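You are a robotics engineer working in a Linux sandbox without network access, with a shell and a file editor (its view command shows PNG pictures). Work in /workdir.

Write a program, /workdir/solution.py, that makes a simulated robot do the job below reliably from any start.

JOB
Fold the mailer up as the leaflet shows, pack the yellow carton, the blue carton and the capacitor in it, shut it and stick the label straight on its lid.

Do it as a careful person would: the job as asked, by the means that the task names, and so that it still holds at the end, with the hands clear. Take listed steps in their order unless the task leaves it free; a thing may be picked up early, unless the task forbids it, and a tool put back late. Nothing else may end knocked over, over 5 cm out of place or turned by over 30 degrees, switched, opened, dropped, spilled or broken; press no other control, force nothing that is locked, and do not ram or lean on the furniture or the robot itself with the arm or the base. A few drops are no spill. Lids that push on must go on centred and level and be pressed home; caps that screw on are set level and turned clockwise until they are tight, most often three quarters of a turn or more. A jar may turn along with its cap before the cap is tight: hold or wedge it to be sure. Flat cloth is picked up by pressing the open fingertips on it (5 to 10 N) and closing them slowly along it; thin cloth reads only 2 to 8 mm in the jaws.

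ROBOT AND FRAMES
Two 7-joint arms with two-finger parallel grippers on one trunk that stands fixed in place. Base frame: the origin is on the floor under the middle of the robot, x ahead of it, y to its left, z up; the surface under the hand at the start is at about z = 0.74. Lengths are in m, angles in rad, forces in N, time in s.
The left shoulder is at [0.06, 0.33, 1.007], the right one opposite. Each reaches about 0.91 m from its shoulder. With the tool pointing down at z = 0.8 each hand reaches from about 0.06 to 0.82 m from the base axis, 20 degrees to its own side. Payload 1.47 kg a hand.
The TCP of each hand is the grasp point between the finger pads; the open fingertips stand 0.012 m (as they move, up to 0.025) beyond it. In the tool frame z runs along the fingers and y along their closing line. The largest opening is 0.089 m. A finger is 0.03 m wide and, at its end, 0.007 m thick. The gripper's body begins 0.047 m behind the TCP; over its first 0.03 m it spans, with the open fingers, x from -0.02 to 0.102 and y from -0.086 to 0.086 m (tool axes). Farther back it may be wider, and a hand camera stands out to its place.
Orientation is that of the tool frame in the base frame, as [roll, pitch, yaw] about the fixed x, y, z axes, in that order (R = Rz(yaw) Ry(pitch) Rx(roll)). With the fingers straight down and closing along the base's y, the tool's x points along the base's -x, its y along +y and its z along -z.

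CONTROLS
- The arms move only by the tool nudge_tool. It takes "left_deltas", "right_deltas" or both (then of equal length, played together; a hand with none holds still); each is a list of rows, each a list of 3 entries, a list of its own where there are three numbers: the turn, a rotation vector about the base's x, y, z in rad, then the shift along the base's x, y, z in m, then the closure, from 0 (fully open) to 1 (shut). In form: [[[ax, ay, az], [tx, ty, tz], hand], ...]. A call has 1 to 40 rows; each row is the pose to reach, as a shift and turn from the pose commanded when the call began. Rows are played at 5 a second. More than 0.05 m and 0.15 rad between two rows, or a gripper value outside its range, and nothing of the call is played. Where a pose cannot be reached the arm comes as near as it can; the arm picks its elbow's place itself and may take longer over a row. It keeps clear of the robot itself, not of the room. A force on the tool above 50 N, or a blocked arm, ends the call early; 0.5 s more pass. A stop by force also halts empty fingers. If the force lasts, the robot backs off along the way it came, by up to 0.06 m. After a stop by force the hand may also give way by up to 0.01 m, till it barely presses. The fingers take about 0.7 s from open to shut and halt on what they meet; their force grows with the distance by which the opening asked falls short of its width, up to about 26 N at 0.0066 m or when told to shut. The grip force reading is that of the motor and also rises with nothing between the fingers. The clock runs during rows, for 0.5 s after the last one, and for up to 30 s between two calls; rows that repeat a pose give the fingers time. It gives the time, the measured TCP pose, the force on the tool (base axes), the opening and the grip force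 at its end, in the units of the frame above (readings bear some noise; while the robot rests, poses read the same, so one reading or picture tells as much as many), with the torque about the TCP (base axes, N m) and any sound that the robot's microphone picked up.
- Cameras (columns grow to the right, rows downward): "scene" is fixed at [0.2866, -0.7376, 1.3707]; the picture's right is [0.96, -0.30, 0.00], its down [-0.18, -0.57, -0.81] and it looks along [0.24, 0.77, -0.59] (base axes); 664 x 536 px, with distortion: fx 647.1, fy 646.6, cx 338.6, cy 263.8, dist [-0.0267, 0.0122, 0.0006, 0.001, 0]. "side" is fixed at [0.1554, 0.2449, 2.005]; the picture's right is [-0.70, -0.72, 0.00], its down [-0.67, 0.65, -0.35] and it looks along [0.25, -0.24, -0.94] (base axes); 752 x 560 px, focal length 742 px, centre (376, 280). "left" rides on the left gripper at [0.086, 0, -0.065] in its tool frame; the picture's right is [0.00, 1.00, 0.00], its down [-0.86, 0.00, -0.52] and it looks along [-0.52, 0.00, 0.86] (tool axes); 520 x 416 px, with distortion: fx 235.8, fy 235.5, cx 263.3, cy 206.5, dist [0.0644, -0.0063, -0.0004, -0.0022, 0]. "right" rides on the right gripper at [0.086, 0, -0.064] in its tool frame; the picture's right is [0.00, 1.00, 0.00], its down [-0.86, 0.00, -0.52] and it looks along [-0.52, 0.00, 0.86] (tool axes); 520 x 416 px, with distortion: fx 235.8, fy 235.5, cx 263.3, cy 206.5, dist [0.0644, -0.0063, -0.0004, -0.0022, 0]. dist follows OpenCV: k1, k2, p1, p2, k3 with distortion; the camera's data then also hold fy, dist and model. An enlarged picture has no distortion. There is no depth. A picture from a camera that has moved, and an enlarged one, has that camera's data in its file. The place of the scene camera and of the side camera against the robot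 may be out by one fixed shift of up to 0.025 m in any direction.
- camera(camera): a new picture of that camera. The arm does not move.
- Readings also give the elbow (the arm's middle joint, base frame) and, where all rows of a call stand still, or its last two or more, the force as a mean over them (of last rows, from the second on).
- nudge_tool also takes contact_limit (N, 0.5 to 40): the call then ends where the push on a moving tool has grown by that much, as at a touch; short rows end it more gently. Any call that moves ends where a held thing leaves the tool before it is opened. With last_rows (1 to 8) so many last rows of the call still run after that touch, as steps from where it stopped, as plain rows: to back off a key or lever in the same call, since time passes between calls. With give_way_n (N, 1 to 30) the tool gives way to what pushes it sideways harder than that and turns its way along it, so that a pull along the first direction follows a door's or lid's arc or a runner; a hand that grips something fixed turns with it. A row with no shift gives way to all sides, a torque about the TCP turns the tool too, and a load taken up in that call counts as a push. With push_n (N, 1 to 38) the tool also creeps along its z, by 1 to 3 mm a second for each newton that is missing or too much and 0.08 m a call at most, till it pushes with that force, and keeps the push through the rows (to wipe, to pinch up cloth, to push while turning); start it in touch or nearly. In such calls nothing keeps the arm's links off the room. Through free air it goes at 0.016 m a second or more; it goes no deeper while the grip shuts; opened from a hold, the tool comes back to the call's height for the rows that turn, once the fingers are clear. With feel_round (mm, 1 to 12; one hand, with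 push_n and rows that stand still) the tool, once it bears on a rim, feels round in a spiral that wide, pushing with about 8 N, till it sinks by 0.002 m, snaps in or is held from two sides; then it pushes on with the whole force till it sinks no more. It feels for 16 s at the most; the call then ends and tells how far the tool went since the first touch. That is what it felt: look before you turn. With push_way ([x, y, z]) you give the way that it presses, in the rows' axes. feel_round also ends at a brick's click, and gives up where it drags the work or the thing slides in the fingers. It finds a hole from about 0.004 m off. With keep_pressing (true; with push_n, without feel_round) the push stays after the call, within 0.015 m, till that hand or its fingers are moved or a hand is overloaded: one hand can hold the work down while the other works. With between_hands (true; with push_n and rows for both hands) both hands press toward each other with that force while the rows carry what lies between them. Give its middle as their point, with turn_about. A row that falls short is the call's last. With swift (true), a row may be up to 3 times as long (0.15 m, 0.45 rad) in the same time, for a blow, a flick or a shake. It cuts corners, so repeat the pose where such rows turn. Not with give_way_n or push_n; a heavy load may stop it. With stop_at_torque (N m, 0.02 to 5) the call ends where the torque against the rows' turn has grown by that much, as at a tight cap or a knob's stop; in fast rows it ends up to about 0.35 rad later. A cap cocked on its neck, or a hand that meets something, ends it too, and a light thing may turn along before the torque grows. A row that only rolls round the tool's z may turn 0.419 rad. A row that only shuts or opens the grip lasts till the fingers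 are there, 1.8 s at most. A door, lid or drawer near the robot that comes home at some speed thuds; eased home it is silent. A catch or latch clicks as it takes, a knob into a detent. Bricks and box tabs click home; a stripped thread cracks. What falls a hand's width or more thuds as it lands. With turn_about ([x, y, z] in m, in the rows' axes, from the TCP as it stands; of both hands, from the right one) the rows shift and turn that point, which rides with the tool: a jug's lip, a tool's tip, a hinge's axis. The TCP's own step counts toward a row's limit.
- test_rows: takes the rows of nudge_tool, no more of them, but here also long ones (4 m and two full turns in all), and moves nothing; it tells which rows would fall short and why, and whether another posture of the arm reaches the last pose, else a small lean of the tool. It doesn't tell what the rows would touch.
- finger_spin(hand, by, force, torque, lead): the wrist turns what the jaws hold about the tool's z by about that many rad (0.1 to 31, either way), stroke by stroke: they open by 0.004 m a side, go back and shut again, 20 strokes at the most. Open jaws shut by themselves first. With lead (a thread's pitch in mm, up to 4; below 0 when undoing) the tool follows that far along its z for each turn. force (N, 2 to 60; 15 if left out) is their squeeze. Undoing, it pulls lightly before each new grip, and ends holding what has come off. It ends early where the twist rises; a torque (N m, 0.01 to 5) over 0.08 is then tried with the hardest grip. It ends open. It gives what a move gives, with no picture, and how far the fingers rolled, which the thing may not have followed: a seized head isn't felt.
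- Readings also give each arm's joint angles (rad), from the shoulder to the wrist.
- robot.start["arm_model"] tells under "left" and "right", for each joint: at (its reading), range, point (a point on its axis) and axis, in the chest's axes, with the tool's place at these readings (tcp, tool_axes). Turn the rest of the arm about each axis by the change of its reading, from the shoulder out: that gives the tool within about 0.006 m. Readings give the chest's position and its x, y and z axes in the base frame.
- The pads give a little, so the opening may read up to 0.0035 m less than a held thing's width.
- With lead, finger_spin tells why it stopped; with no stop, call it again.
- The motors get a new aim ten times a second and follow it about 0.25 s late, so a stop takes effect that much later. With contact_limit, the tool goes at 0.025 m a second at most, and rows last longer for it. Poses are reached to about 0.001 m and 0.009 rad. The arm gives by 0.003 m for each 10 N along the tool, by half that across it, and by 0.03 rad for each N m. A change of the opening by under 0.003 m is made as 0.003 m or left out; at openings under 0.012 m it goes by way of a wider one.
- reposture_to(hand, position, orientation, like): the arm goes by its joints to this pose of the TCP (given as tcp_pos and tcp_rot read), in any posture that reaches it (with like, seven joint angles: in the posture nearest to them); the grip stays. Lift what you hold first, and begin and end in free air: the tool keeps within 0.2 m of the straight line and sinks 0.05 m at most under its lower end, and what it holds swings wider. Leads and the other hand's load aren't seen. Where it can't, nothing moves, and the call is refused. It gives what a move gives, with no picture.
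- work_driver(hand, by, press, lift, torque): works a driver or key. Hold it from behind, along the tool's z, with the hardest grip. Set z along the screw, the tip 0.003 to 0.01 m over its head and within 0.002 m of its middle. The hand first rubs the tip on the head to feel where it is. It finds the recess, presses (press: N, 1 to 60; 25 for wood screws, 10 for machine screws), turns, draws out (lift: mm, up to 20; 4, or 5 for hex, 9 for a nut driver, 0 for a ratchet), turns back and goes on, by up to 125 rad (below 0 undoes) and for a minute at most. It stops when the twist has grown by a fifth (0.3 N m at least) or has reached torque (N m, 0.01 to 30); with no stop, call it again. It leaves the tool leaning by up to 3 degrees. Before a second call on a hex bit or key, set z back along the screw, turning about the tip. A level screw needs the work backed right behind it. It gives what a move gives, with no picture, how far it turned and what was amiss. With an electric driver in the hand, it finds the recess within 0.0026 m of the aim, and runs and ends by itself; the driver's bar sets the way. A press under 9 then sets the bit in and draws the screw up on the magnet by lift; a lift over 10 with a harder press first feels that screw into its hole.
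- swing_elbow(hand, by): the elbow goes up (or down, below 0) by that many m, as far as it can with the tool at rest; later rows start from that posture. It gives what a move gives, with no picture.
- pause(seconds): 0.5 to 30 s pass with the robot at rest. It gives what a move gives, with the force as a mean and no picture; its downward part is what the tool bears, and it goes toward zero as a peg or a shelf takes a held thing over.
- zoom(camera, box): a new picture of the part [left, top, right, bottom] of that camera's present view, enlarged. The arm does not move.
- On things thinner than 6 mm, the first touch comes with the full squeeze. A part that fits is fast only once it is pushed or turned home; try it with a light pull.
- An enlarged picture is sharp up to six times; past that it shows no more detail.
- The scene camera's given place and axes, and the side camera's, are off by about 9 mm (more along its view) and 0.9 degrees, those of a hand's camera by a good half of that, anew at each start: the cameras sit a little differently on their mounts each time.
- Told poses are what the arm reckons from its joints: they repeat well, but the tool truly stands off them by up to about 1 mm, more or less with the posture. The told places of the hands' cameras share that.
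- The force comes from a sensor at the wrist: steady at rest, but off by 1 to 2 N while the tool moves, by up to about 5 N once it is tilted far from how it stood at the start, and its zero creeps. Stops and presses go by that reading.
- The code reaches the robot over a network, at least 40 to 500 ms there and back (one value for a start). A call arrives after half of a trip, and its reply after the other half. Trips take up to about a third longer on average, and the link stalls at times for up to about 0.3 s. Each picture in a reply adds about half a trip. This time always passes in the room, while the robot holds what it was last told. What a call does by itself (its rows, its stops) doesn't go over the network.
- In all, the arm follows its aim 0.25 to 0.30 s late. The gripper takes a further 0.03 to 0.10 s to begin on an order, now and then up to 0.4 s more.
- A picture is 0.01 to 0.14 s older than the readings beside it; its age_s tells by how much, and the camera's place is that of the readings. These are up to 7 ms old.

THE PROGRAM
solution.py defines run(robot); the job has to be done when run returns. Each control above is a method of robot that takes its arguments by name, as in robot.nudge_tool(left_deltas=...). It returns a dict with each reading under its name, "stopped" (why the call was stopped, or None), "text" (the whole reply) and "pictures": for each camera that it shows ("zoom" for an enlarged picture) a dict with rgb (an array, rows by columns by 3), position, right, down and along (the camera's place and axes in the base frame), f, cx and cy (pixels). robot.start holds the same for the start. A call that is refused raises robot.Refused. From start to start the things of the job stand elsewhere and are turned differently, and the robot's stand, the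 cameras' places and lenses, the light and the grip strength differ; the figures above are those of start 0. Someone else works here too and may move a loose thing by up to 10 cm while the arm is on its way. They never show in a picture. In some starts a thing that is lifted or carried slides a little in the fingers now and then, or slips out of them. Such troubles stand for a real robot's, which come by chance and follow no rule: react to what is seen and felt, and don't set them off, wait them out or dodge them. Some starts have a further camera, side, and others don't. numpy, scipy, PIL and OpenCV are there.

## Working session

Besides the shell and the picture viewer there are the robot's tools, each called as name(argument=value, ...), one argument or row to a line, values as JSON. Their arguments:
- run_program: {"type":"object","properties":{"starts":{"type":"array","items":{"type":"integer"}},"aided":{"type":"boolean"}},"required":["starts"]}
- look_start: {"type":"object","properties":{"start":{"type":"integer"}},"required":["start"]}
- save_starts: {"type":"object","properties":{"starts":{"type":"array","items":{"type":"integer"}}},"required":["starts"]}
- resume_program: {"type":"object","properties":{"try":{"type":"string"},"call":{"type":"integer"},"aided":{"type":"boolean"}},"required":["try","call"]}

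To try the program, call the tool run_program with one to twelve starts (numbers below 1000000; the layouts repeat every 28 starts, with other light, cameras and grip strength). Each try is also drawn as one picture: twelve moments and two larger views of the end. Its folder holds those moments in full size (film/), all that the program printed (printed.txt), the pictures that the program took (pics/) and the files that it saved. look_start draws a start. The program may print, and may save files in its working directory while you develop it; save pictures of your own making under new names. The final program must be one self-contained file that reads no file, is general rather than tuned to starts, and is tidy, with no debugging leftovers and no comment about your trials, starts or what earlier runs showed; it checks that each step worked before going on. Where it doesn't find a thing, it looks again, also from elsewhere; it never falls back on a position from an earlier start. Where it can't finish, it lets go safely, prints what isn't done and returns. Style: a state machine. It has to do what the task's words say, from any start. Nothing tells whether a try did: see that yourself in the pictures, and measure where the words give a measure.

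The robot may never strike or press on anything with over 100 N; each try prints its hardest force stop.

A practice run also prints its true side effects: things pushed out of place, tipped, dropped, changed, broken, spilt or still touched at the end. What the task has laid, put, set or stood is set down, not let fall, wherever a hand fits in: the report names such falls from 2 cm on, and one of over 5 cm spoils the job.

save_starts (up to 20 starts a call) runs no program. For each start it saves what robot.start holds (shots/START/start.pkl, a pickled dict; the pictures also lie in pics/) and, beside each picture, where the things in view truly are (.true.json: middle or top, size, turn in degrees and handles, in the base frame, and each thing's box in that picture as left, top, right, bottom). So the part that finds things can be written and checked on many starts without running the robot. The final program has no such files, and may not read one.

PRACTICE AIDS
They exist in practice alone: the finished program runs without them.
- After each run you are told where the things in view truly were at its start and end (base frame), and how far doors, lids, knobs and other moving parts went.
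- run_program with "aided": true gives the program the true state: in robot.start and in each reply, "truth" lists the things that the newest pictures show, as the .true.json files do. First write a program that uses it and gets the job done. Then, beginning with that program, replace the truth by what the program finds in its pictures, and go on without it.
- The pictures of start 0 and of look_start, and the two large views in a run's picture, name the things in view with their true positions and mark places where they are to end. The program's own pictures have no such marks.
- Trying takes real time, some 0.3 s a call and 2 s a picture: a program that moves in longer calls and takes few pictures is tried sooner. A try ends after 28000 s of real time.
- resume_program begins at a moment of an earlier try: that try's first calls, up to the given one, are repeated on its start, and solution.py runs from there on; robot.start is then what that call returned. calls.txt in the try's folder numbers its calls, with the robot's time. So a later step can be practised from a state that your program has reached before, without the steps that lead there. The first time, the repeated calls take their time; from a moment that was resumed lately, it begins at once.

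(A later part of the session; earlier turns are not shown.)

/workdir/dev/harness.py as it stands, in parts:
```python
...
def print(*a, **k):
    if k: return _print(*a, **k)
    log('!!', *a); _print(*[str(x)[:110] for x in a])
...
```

```bash
cd /workdir && grep -n "def label_pose" -A22 dev/folds.py; grep -n "LABEL" dev/model.py dev/folds.py dev/plan.py; cat dev/offline.py dev/regress.py dev/mont.py
```

```text
170:def label_pose(frame, pitch, v, z, gap):
171-    """The right hand's fingers one above the other, pointing along a label; v and z are the lower fingertip's."""
172-    return frame.pose((0, v + sin(pitch) * gap / 2, z + cos(pitch) * gap / 2), 180, (0, pitch - 90), gap)
173-
174-
175-def laying_pose(frame, v, z, gap=0.0):
176-    """The right hand over the lid; v counts from where it pinches a label that lies in this frame."""
177-    return label_pose(frame, LABEL_PITCH, PINCH + v, z, gap)
dev/model.py:99:LABEL, LABEL_HEIGHT = rectangle(50.0, 68.0), 75.5
dev/folds.py:9:LABEL_U, PINCH, LABEL_PITCH = 20.0, -22.0, 22.0
dev/folds.py:11:LABEL_CREEP = 2.0
dev/folds.py:177:    return label_pose(frame, LABEL_PITCH, PINCH + v, z, gap)
dev/plan.py:90:        feeder = cells_of([FEEDER, LABEL], frame_values(label.frame))
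import sys,pickle,time
sys.path.insert(0,'/workdir')
import os; os.chdir('/tmp')
exec(''.join(open('/workdir/dev/%s.py'%f).read() for f in ('motion','model','vision','plan','folds','job')))
def views_of(raws):
    out=[]
    for shot,jpg,hand,poses,err in raws:
        shot=dict(shot); shot['rgb']=cv2.imdecode(jpg,1)
        out.append(View(shot,hand,{h:Pose(**p) for h,p in poses.items()},err))
    return out
if __name__=='__main__':
    D=pickle.load(open('/workdir/runs/057_start0/d0233_mailer.pkl','rb'))
    V=views_of(D['views']); t=time.time()
    m,fit=fit_mailer(V,Mailer(Frame(*D['frame']),D['angles']),30.,D['creases'])
    print(frame_values(m.frame),D['T']['mailer']['centre'],D['T']['mailer']['yaw'],fit.support,m.angles['lid'],time.time()-t)
    S=pickle.load(open('/workdir/runs/057_start0/state_capacitor_215.pkl','rb'))
    tb=Table.__new__(Table); vars(tb).update(S['table']); M=Mailer(Frame(*S['mailer'][0]),S['mailer'][1])
    tall=distance_to(cells_of([s[:, :2] for s in M.solids() if s[:, 2].max() > TABLE_Z + 40], (0, 0, 0)))
    it=Item(Frame(*S['items']['capacitor'][0]),S['items']['capacitor'][1])
    c,p,ok=tb.grasp('left',it,[],tall,True); print(c,M.frame.local(p.at),p.spin-M.frame.yaw,p.lean,ok)
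    t=time.time(); W=tb.carry_way('left',p,M.frame.pose((-175,-15,30),-90),tall); print(time.time()-t)
    for w in W: print(M.frame.local(w.at).round(),round(w.spin-M.frame.yaw),lookup(tall,spread(np.r_[w.at[:2],w.spin],hand_outline(10,30))).min().round())
"""regress.py item|mailer RUNGLOB : refit the dumped pictures with the present code"""
exec(open('/workdir/dev/offline.py').read().split("if __name__")[0])
import glob
NAMES = {'front wall': 'front', 'back wall': 'back', 'tuck flap': 'tuck', 'outer wall': 'outer', 'wall top': 'top', 'inner wall': 'inner', 'lid wing': 'wing'}
def true_name(n):
    n = n[7:]
    for k, v in NAMES.items(): n = n.replace(k, v)
    return n
kind=sys.argv[1]; rows=[]
for f in sorted(sum((glob.glob('/workdir/runs/%s*/d*_%s.pkl'%(p,kind)) for p in sys.argv[2:]),[])):
    D=pickle.load(open(f,'rb')); n=D.get('name','mailer')
    if n not in D['T'] or 'views' not in D: continue
    t=D['T'][n]; T=Frame(1000*t['centre'][0],1000*t['centre'][1],t['yaw']); V=views_of(D['views']); extra=''
    if kind=='item':
        seen,fit=fit_item(V,n,Item(Frame(*D['frame']),D['size']),D['slack']); m=90 if n[0]=='b' else 180
    else:
        if D['slack']>20: continue
        seen,fit=fit_mailer(V,Mailer(Frame(*D['frame']),D['angles']),D['slack'],D['creases']); m=360
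        A={true_name(k):x['now'] for k,x in D['T'].items() if 'now' in x}
        extra=' '.join('%s=%.0f/%.0f'%(k,seen.angles[k],A[k]) for k in D['creases'] if k in A and D['creases'][k]>10 and abs(seen.angles[k]-A[k])>7)
    e=np.r_[T.local(seen.frame.origin)[:2],(seen.frame.yaw-T.yaw+m/2)%m-m/2]
    rows.append((n,len(V),fit.support,*np.abs(e)))
    if np.abs(e).max()>3 or extra or (fit.support<.6 and len(V)<3): print(f[14:],n,len(V),'sup %.2f'%fit.support,e.round(1),extra)
for n in set(r[0] for r in rows):
    a=np.array([r[2:] for r in rows if r[0]==n and r[1]<3]); print(n,len(a),'median',np.median(a,0).round(2))
#!/usr/bin/env python3
"""mont.py out cols width files..."""
import sys
from PIL import Image, ImageDraw
out,cols,w=sys.argv[1],int(sys.argv[2]),int(sys.argv[3]); fs=sys.argv[4:]
ims=[Image.open(f).convert('RGB') for f in fs]
h=max(int(i.size[1]*w/i.size[0]) for i in ims)
rows=(len(ims)+cols-1)//cols
W=Image.new('RGB',(cols*w,rows*h))
for k,(i,f) in enumerate(zip(ims,fs)):
    j=i.resize((w,int(i.size[1]*w/i.size[0])),Image.LANCZOS)
    d=ImageDraw.Draw(j); n=f.split('/')[-1][:-4]; d.rectangle([0,0,7*len(n),12],fill='black'); d.text((1,0),n,fill='yellow')
    W.paste(j,((k%cols)*w,(k//cols)*h))
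W.save(out)
```

```bash
cd /workdir && ls runs/113_start198/pics | sed -n '1,200p' | grep png | tr '\n' ' ' | cut -c1-2000; ls runs/113_start198/film; P=runs/113_start198/pics; ls $P | grep -E "^(42|43|44|45|46|47|48)" | grep png
```

```text
000_left.png 000_right.png 000_scene.png 000_side.png 001_left.png 002_right.png 007_zoom.png 008_zoom.png 010_zoom.png 011_zoom.png 014_zoom.png 015_zoom.png 017_zoom.png 020_zoom.png 027_zoom.png 051_zoom.png 052_zoom.png 061_zoom.png 062_zoom.png 070_zoom.png 071_zoom.png 096_zoom.png 114_zoom.png 123_zoom.png 140_zoom.png 141_zoom.png 149_zoom.png 165_zoom.png 177_zoom.png 193_zoom.png 207_zoom.png 231_zoom.png 232_zoom.png 240_zoom.png 253_zoom.png 275_zoom.png 276_zoom.png 284_zoom.png 300_zoom.png 306_zoom.png 325_zoom.png 331_zoom.png 342_zoom.png 344_zoom.png 346_zoom.png 348_zoom.png 350_zoom.png 352_zoom.png 360_zoom.png 370_zoom.png 384_zoom.png 393_zoom.png 405_zoom.png 417_zoom.png 433_zoom.png 434_zoom.png 436_zoom.png 452_zoom.png 477_zoom.png 486_zoom.png 487_zoom.png 489_zoom.png 495_zoom.png 496_zoom.png 498_zoom.png 499_zoom.png 501_zoom.png 502_zoom.png 504_zoom.png 505_zoom.png 507_zoom.png 514_zoom.png 515_zoom.png 517_zoom.png 518_zoom.png 520_zoom.png 525_zoom.png 526_zoom.png 528_zoom.png 529_zoom.png 532_zoom.png 537_zoom.png 538_zoom.png 540_zoom.png 541_zoom.png 543_zoom.png 548_zoom.png 549_zoom.png 551_zoom.png 552_zoom.png 554_zoom.png 
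00_0s.png
01_45s.png
02_87s.png
03_128s.png
04_182s.png
05_266s.png
06_335s.png
07_465s.png
08_643s.png
09_794s.png
10_931s.png
11_1067s.png
433_zoom.png
434_zoom.png
436_zoom.png
452_zoom.png
477_zoom.png
486_zoom.png
487_zoom.png
489_zoom.png
```

```bash
cd /workdir && P=runs/113_start198/pics; python3 dev/mont.py v/a198.png 3 560 $P/436_zoom.png $P/452_zoom.png $P/477_zoom.png $P/489_zoom.png runs/113_start198/film/10_931s.png $P/486_zoom.png
```

```text
(no output)
```

View /workdir/v/a198.png

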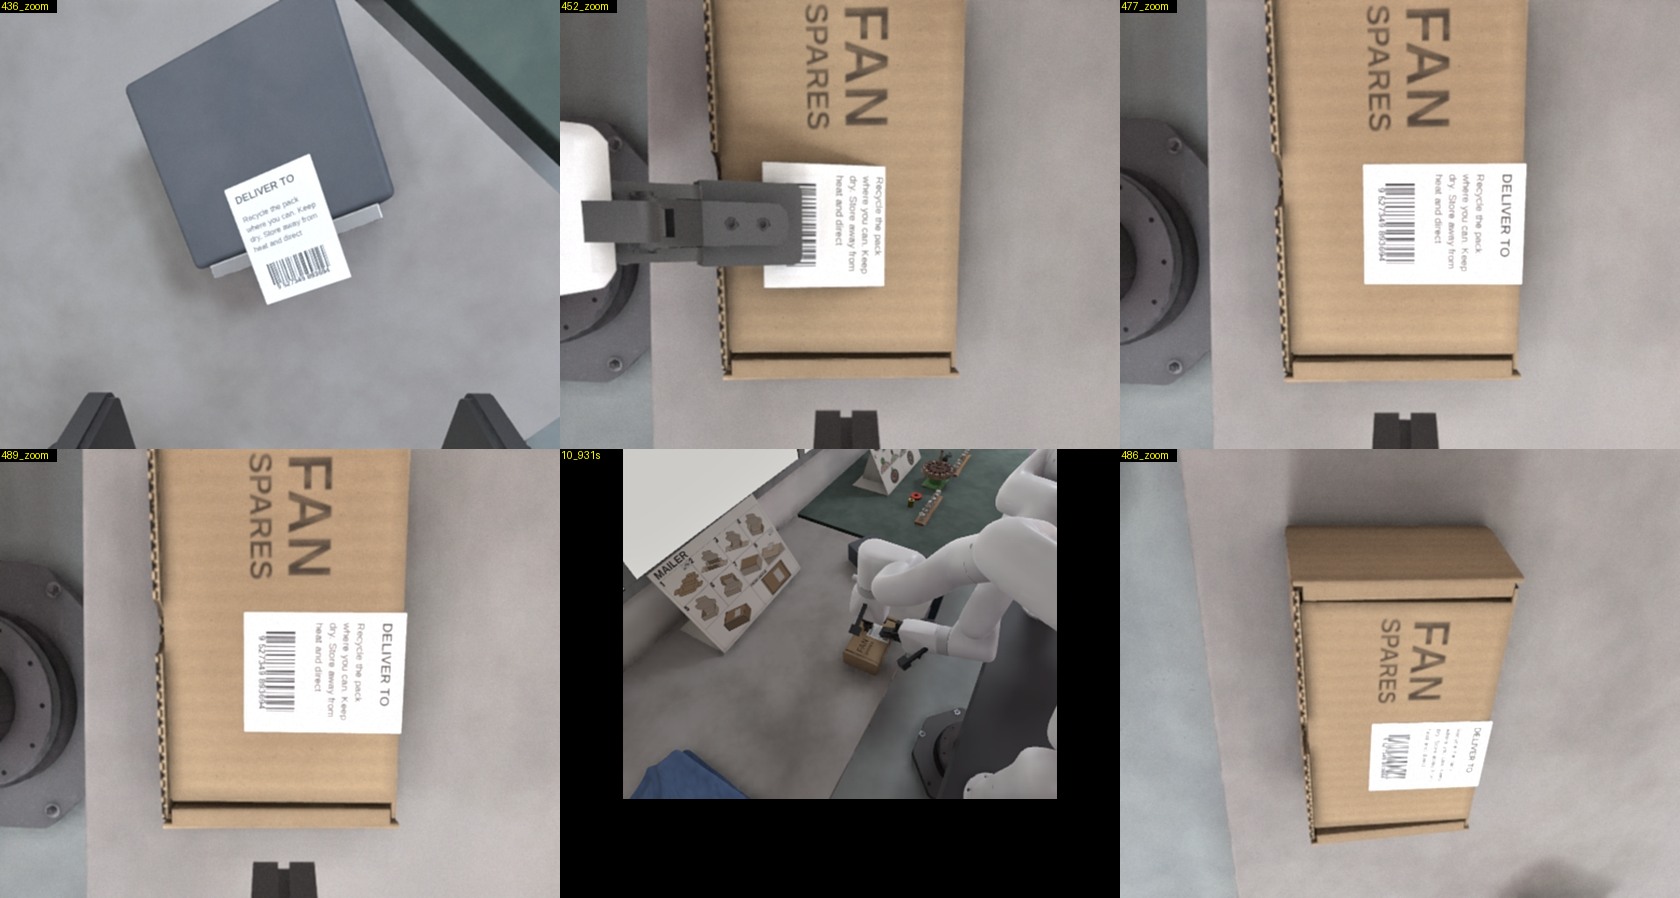

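```bash
cd /workdir && cat > /tmp/laid.py <<'E'
import sys,glob,os,re
out=[]
for d in sorted(glob.glob('/workdir/runs/113_start*')):
    calls=[l.split() for l in open(d+'/calls.txt')]
    z=[int(c[0]) for c in calls if c[-1]=='zoom']
    pics=sorted(glob.glob(d+'/pics/*_zoom.png'))
    if len(pics)<40: continue
    # the laid look: the zoom followed by a long stretch w/o zoom and a reposture
    rep=[int(c[0]) for c in calls if c[-1]=='reposture_to']
    for k,(a,b) in enumerate(zip(z,z[1:])):
        if 22<=b-a<=28 and (b-2) in rep and a>300:
            out.append((d[-3:],pics[k],pics[k+1],a,b))
for o in out: print(*o)
E
python3 /tmp/laid.py; python3 dev/mont.py v/laid113.png 4 420 $(python3 /tmp/laid.py | awk '{print $2}')
```

```text
192 /workdir/runs/113_start192/pics/492_zoom.png /workdir/runs/113_start192/pics/516_zoom.png 441 464
193 /workdir/runs/113_start193/pics/467_zoom.png /workdir/runs/113_start193/pics/490_zoom.png 414 437
194 /workdir/runs/113_start194/pics/509_zoom.png /workdir/runs/113_start194/pics/533_zoom.png 454 477
195 /workdir/runs/113_start195/pics/526_zoom.png /workdir/runs/113_start195/pics/549_zoom.png 469 492
196 /workdir/runs/113_start196/pics/483_zoom.png /workdir/runs/113_start196/pics/507_zoom.png 429 452
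198 /workdir/runs/113_start198/pics/452_zoom.png /workdir/runs/113_start198/pics/477_zoom.png 400 424
199 /workdir/runs/113_start199/pics/478_zoom.png /workdir/runs/113_start199/pics/502_zoom.png 422 445
200 /workdir/runs/113_start200/pics/534_zoom.png /workdir/runs/113_start200/pics/558_zoom.png 479 502
201 /workdir/runs/113_start201/pics/441_zoom.png /workdir/runs/113_start201/pics/465_zoom.png 390 413
202 /workdir/runs/113_start202/pics/477_zoom.png /workdir/runs/113_start202/pics/500_zoom.png 422 445
203 /workdir/runs/113_start203/pics/472_zoom.png /workdir/runs/113_start203/pics/496_zoom.png 420 443
```

View /workdir/v/laid113.png

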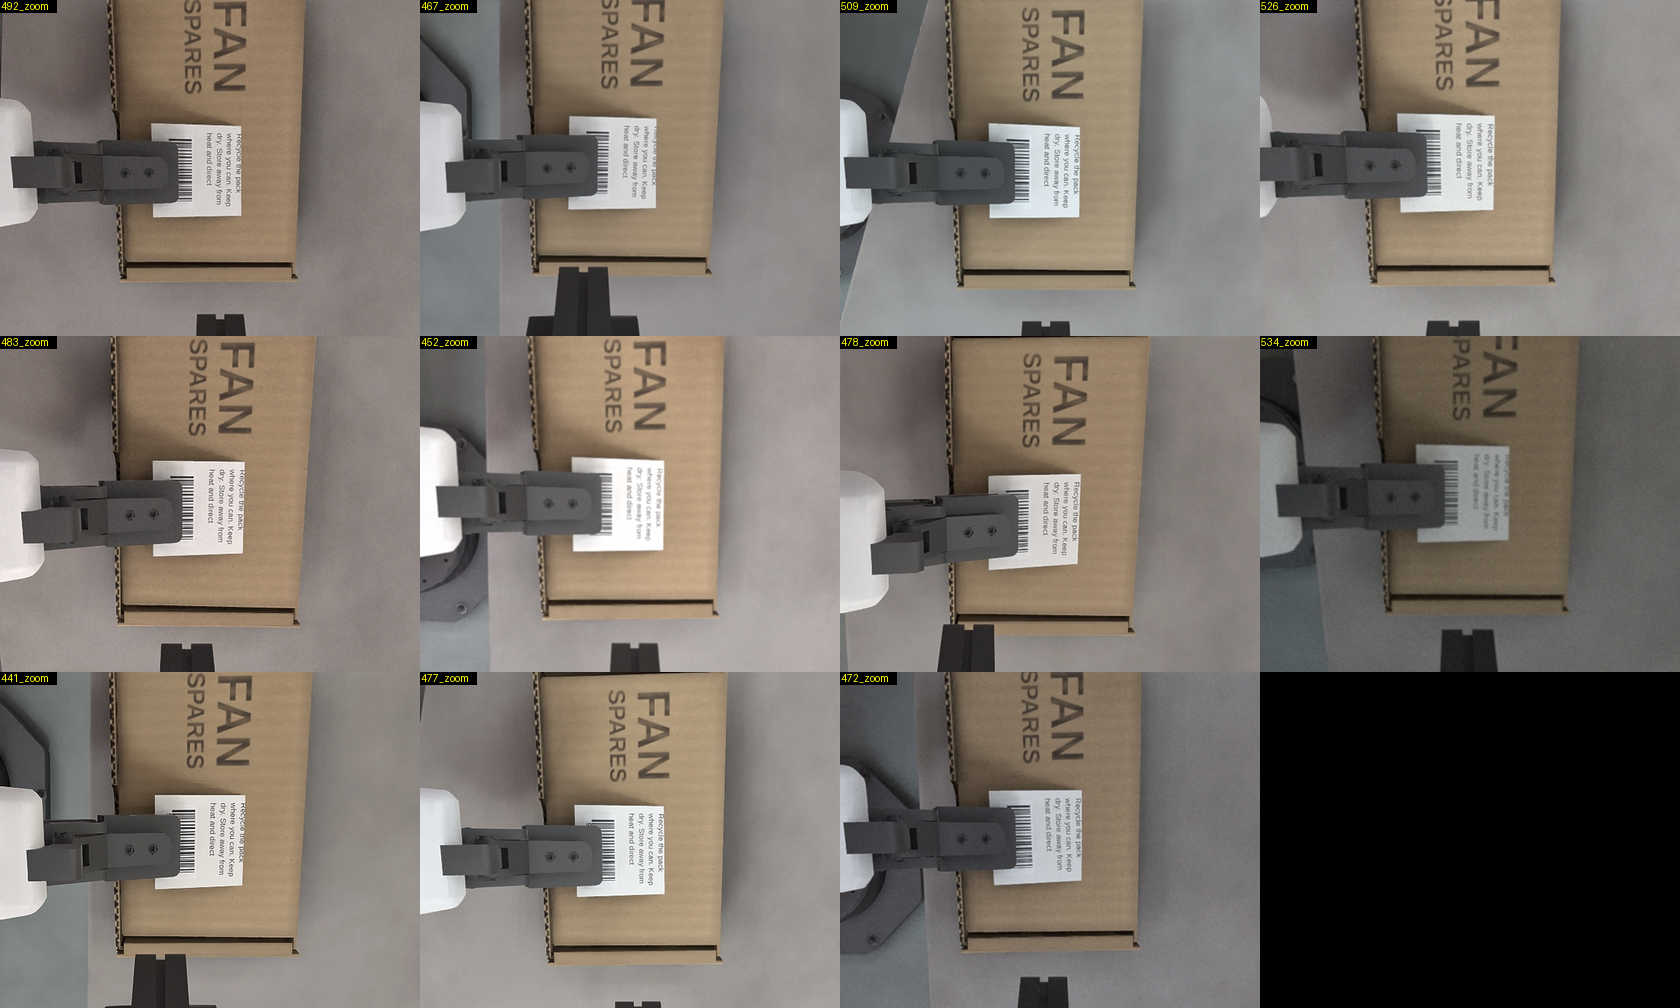

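```bash
cd /workdir && python3 /tmp/laid.py | while read s p q a b; do echo -n "$s: "; awk -v a=$a -v b=$b '$1>=a && $1<=b {if (t) printf "%s%.1f ", substr($4,1,1)=="n"?"":substr($4,1,1), $2-t; t=$2}' runs/113_start$s/calls.txt; echo; done; grep -n "def bear" -A32 dev/motion.py; python3 dev/mont.py v/sm113.png 4 420 $(python3 /tmp/laid.py | awk '{print $3}')
```

```text
192: 1.3 t0.1 6.2 2.2 1.4 1.7 1.0 1.6 2.4 1.7 1.6 2.2 1.8 2.2 1.1 1.2 1.6 2.6 1.0 3.2 r6.0 3.2 z0.1 
193: 1.5 t0.2 5.9 2.4 1.5 1.7 1.1 1.7 2.5 1.7 1.8 2.3 1.9 2.3 1.1 1.3 1.8 2.5 1.1 3.0 r5.2 3.1 z0.2 
194: 1.6 t0.2 6.1 2.4 1.6 1.9 1.2 1.8 2.7 1.8 1.8 2.5 2.0 2.4 1.2 1.4 1.9 2.6 1.2 3.0 r3.1 3.2 z0.3 
195: 1.5 t0.2 6.0 2.4 1.6 1.9 1.2 1.8 2.6 1.8 1.7 2.4 2.0 2.4 1.2 1.6 1.8 2.6 1.2 2.9 r2.8 3.2 z0.2 
196: 1.5 t0.2 5.9 2.4 1.5 1.7 1.2 1.7 2.5 1.8 1.7 2.3 2.0 2.3 1.1 1.3 1.8 2.5 1.1 3.0 r2.4 3.4 z0.2 
198: 1.3 t0.1 5.8 2.2 1.4 1.6 1.0 1.7 2.5 1.6 1.6 2.2 1.1 1.2 2.3 1.0 1.2 1.6 2.4 1.0 2.9 r2.5 3.1 z0.1 
199: 1.5 t0.4 5.8 2.4 1.6 1.8 1.3 1.8 2.6 1.8 1.9 2.4 2.1 2.4 1.2 1.5 1.8 2.6 1.2 3.1 r2.7 3.7 z0.3 
200: 1.5 t0.1 6.0 2.4 1.5 1.7 1.1 1.7 2.6 1.7 1.7 2.3 1.9 2.4 1.1 1.3 1.7 2.6 1.1 2.9 r2.3 2.9 z0.2 
201: 1.4 t0.2 5.9 2.3 1.6 1.7 1.1 1.7 2.5 1.7 1.7 2.4 1.9 2.3 1.1 1.3 1.8 2.5 1.1 2.9 r5.2 3.3 z0.1 
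202: 1.6 t0.2 6.3 2.4 1.7 1.8 1.2 1.8 2.6 1.9 1.8 2.5 2.0 2.4 1.3 1.4 1.9 2.6 1.2 3.1 r5.0 3.5 z0.2 
203: 1.4 t0.1 6.2 2.3 1.4 1.6 1.0 1.5 2.4 1.7 1.6 2.2 1.9 2.2 1.0 1.3 1.7 2.5 1.0 2.9 r2.6 3.4 z0.1 
294:    def bear(self, hand, force):
295-        """Press straight down and keep pressing. The shift makes up for the arm's sideways give."""
296-        shift = unit((shoulder(hand) - self.aim[hand].at) * [1, 1, 0]) * 0.3 * force
297-        self.move({hand: self.aim[hand].moved(shift)}, step=1.2, dwell=6,
298-                  push_n=force, push_way=[0, 0, -1], keep_pressing=True)
299-        self.bearing[hand] = shift, force
300-
301-    def ease(self, hand):
302-        """Take the pressure off without dragging what lies under the hand."""
303-        if hand in self.bearing:
304-            shift, force = self.bearing.pop(hand)
305-            self.move({hand: self.aim[hand].moved(UP * 0.65 * force - shift)}, step=6)
306-            self.resync(hand)
307-
308-    def wait(self, seconds):
309-        self.reply = self.robot.pause(seconds=seconds)
```

View /workdir/v/sm113.png

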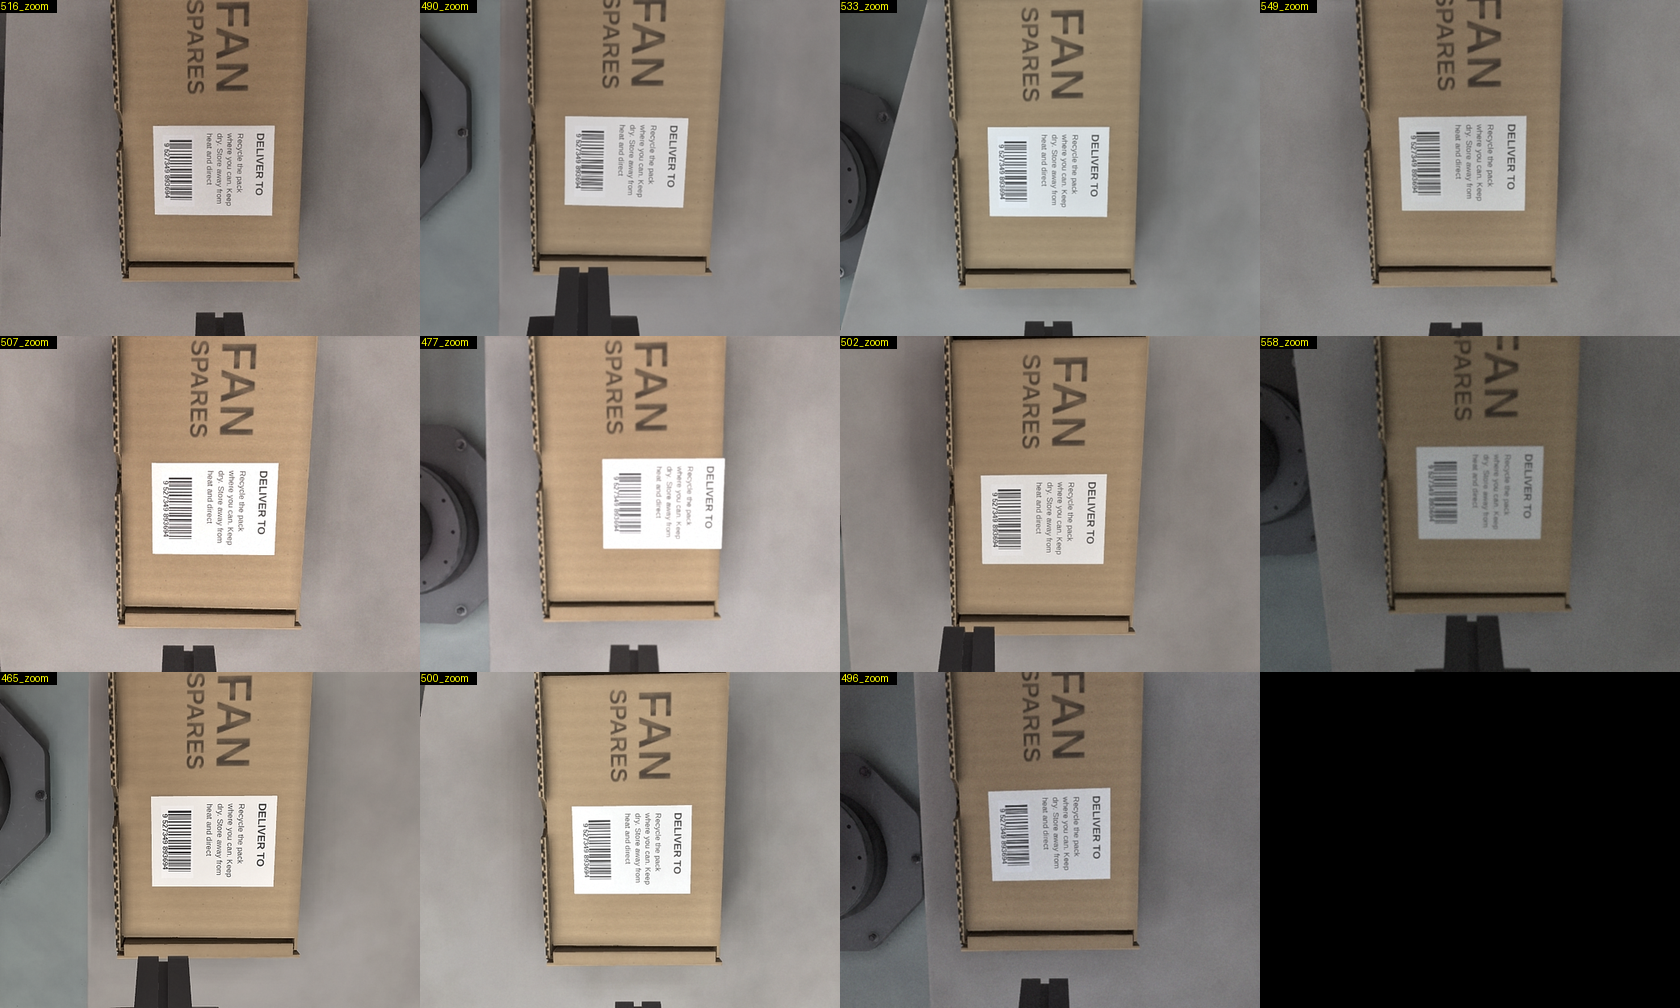

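```bash
cd /workdir && python3 - <<'E'
from PIL import Image
im=Image.open('runs/113_start198/film/10_931s.png'); print(im.size)
w,h=im.size
im.crop((int(w*.42),int(h*.35),int(w*.78),int(h*.7))).resize((1000,780),Image.LANCZOS).save('v/f198.png')
E
```

```text
(640, 400)
```

View /workdir/v/f198.png

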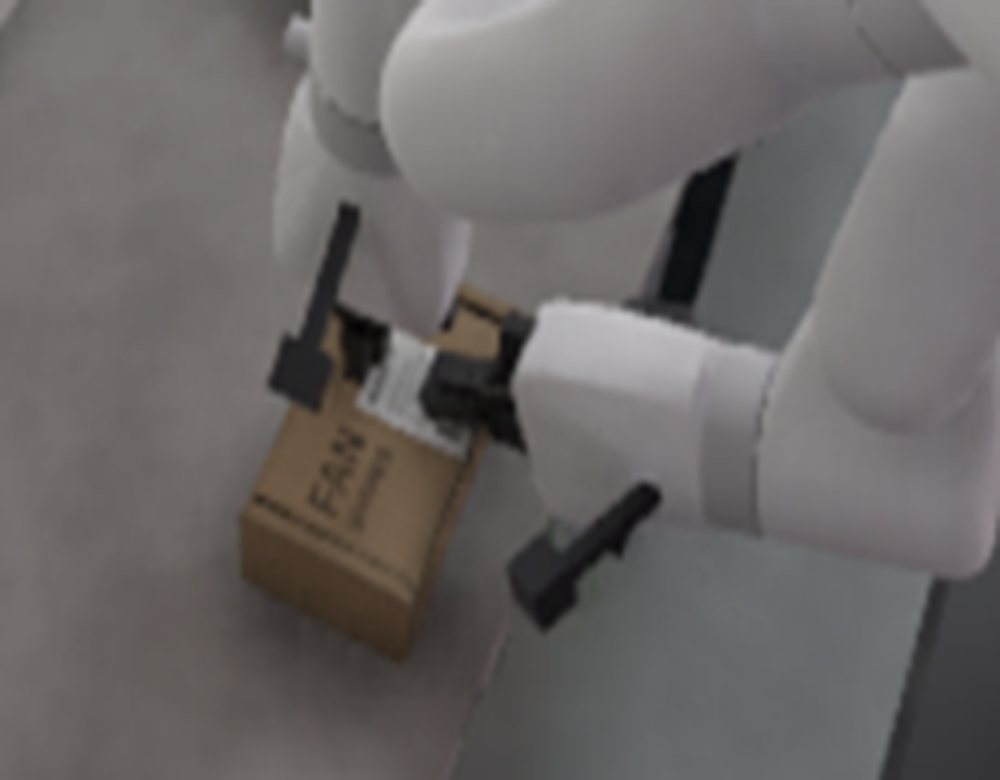

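```bash
cd /workdir && sed -n 95,293p dev/motion.py
```

```text
    def about(self, point):
        """The same pose, described by another working point."""
        return self.but(at=self.at + self.axes @ (np.asarray(point) - self.point), point=point)

    def turned(self, vector, centre):
        """The pose swung by a rotation vector round a point."""
        spin, lean = spin_and_lean(turn(vector) @ self.axes, self.spin)
        return self.but(at=centre + turn(vector) @ (self.at - centre), spin=spin, lean=lean)

    def toward(self, other, share):
        return Pose(**{k: v + (getattr(other, k) - v) * share for k, v in vars(self).items()})


class Frame:
    """A frame that lies on the table."""

    def __init__(self, x, y, yaw, z=TABLE_Z):
        self.origin = np.array([x, y, z], float)
        self.yaw = wrap(float(yaw))
        self.axes = yaw_matrix(yaw)

    def world(self, p):
        return self.origin + np.asarray(p, float) @ self.axes.T

    def local(self, p):
        return (np.asarray(p, float) - self.origin) @ self.axes

    def pose(self, at, spin, lean=(0, 0), gap=0.0, point=(0, 0, 0)):
        return Pose(self.world(at), spin + self.yaw, self.axes[:2, :2] @ lean, gap, point)


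class Setback(Exception):
    """A step has not gone as it should. `redo` names an earlier state to go back to."""

    def __init__(self, reason, redo=None):
        super().__init__(reason)
        self.redo = redo


class OutOfReach(Setback):
    """An arm does not get to a pose from the posture that it is in."""


def check(condition, complaint, redo=None):
    if not condition:
        raise Setback(complaint, redo)


def shoulder(hand):
    return np.array([60.0, -330.0 * SIDES[hand], 1007.0])


def heading(hand, point):
    way = point - shoulder(hand)
    return np.degrees(np.arctan2(way[..., 1], way[..., 0]))


def overreach(hand, tip, pointing):
    """By how much a fingertip's place and direction lie beyond what the arm reaches with ease."""
    wrist = tip - 271 * pointing - shoulder(hand)
    along = (wrist * pointing).sum(-1)
    across = np.sqrt(np.maximum((wrist ** 2).sum(-1) - along ** 2, 0))
    return np.maximum(np.hypot(along, across - 76) - 622, 0)


def within_reach(hand, pose):
    """The pose, drawn toward the shoulder if the arm would be stretched there."""
    tip = pose.about((0, 0, 0)).at
    inward = unit((shoulder(hand) - tip) * [1, 1, 0])
    return pose.moved(inward * 1.3 * overreach(hand, tip - 15 * inward, pose.axes[:, 2]))


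def easy_spin(hand, spin, at, limit=150.0):
    """The spin nearest to this one that keeps the wrist's roll away from its stops."""
    middle = heading(hand, at)
    return float(np.clip(spin, middle - limit, middle + limit))


class Arms:
    """Moves the two hands through lists of poses and keeps the latest readings."""

    def __init__(self, robot):
        self.robot = robot
        self.reply = robot.start
        self.aim, self.bearing, self.clicks = {}, {}, 0
        for hand in HANDS:
            self.aim[hand] = self.measured(hand)

    def gap(self, hand):
        return 1000 * self.reply[hand + '_finger_gap']

    def force(self, hand):
        return np.array(self.reply.get(hand + '_mean force', self.reply[hand + '_force']))

    def measured(self, hand):
        axes = Rotation.from_euler('xyz', self.reply[hand + '_tcp_rot']).as_matrix()
        tcp = 1000 * np.array(self.reply[hand + '_tcp_pos'])
        near = heading(hand, tcp) - SIDES[hand] * np.degrees(self.reply[hand + '_joint angles'][6])
        gap = np.clip(self.gap(hand), 0, FULL_GAP)
        return Pose(tcp + axes[:, 2] * tip_reach(gap), *spin_and_lean(axes, near), gap)

    def resync(self, hand):
        """Take the measured pose as the commanded one, keeping the opening that was asked for."""
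        old, now = self.aim[hand], self.measured(hand)
        tip = now.tcp + now.axes[:, 2] * tip_reach(old.gap)
        self.aim[hand] = now.but(at=tip, gap=old.gap).about(old.point)

    def awkward(self, hand, elbow):
        """Whether the shoulder has wound itself up, or the elbow is not on the side that is wanted."""
        swing, raised, twist = np.degrees(self.reply[hand + '_joint angles'][:3])
        return max(abs(swing - 20), abs(twist)) > 105 or elbow != 0 and elbow * sin(raised) * sin(twist) < 0.3

    def reposture(self, hand, pose, elbow=0):
        """Go to a pose with the elbow up (0), out to the side (1) or in toward the chest (-1)."""
        way, s = heading(hand, pose.at), SIDES[hand]
        like = [s * way + 70 * elbow, -15 - 25 * abs(elbow), -55 * elbow, 124, -32 * elbow, 77,
                s * (way - pose.spin) + 28 * elbow]
        try:
            self.reply = self.robot.reposture_to(
                hand=hand, position=(pose.tcp / 1000).tolist(), like=np.radians(like).tolist(),
                orientation=Rotation.from_matrix(pose.axes).as_euler('xyz').tolist())
        except self.robot.Refused:
            return
        self.resync(hand)
        check(not self.reply['stopped'], self.reply['stopped'])

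    def rows(self, paths, step, swing):
        here = {hand: self.aim[hand] for hand in paths}
        rows = {hand: [] for hand in paths}
        for k in range(max(map(len, paths.values()))):
            goal = {hand: path[min(k, len(path) - 1)] for hand, path in paths.items()}
            count = 1
            for hand, b in goal.items():
                a = here[hand] = here[hand].about(b.point)
                angle = abs(b.spin - a.spin) + np.linalg.norm(b.lean - a.lean)
                way = np.linalg.norm(b.at - a.at) + np.radians(angle) * np.linalg.norm(b.tcp - b.at)
                only_rolls = np.linalg.norm(b.tcp - a.tcp) + np.linalg.norm(b.lean - a.lean) < 1e-3
                count = max(count, abs(b.spin - a.spin) / 23 if only_rolls else max(way / step, angle / swing))
            count = int(np.ceil(count - 1e-6))
            for hand, b in goal.items():
                rows[hand] += [here[hand].toward(b, (i + 1) / count) for i in range(count)]
            here = goal
        return rows

    def deltas(self, hand, poses):
        start = self.aim[hand]
        return [[Rotation.from_matrix(p.axes @ start.axes.T).as_rotvec().tolist(),
                 ((p.tcp - start.tcp) / 1000).tolist(), float(np.clip(1 - p.gap / FULL_GAP, 0, 1))] for p in poses]

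    def attempt(self, paths, step=36.0, swing=8.0, dwell=1, **options):
        """Play a list of poses for each hand named. Gives the reason of a stop and the rows that are left."""
        rows = self.rows(paths, step, swing)
        count = max(map(len, rows.values()))
        for k in range(0, count + dwell, 40):
            part = {hand: (r + r[-1:] * dwell)[k:k + 40] for hand, r in rows.items()}
            self.reply = self.robot.nudge_tool(**{h + '_deltas': self.deltas(h, r) for h, r in part.items()}, **options)
            self.aim.update({hand: r[-1] for hand, r in part.items()})
            self.clicks += self.reply['text'].count('click')
            stop = self.reply['stopped'] or ' '.join(re.findall(r'.*short by.*', self.reply['text']))
            if stop:
                row = re.search(r'row (\d+)', stop)
                done = min(k + (int(row.group(1)) if row else 1), count) - 1
                self.aim.update({hand: r[done] for hand, r in rows.items()})
                for hand in HANDS:
                    if hand + ' hand' in stop or self.reply['stopped'] and (hand in paths or LEFT_TOOL not in stop):
                        self.resync(hand)
                return stop, {hand: r[done + (not self.reply['stopped']):] for hand, r in rows.items()}
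        return None, {}

    def move(self, paths, carrying=False, leeway=6.0, **options):
        """Move each hand named to a pose or through a list of poses. Tells whether a touch has ended the move.

        Any other stop is a setback, but for card that slips off an empty hand, or a row short by under `leeway`.
        """
        paths = {hand: path if isinstance(path, list) else [path] for hand, path in paths.items()}
        for _ in range(16):
            if not paths:
                return False
            stop, paths = self.attempt(paths, **options)
            if not stop or TOUCHED in stop:
                return bool(stop)
            if self.reply['stopped'] and (carrying or LEFT_TOOL not in stop):
                self.bearing.clear()
                break
            if any(max(1000 * float(way), 60 * float(angle)) > leeway
                   for way, angle in re.findall(r'short by ([\d.]+) m and ([\d.]+) rad', stop)):
                break
            if not all(paths.values()):
                return False
        raise Setback(stop) if self.reply['stopped'] else OutOfReach(stop)

    def misses(self, hand, poses):
        """How many steps of a path the arm would fall short of, from the posture that it is in."""
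        rows = self.rows({hand: poses}, 900, 100)[hand]
        rows = [rows[k] for k in np.unique(np.linspace(0, len(rows) - 1, 40).round().astype(int))]
        text = self.robot.test_rows(**{hand + '_deltas': self.deltas(hand, rows)})['text']
        return sum(len(numbers.split(',')) for numbers in re.findall(r'fall short: row ([\d, ]+)', text))
```

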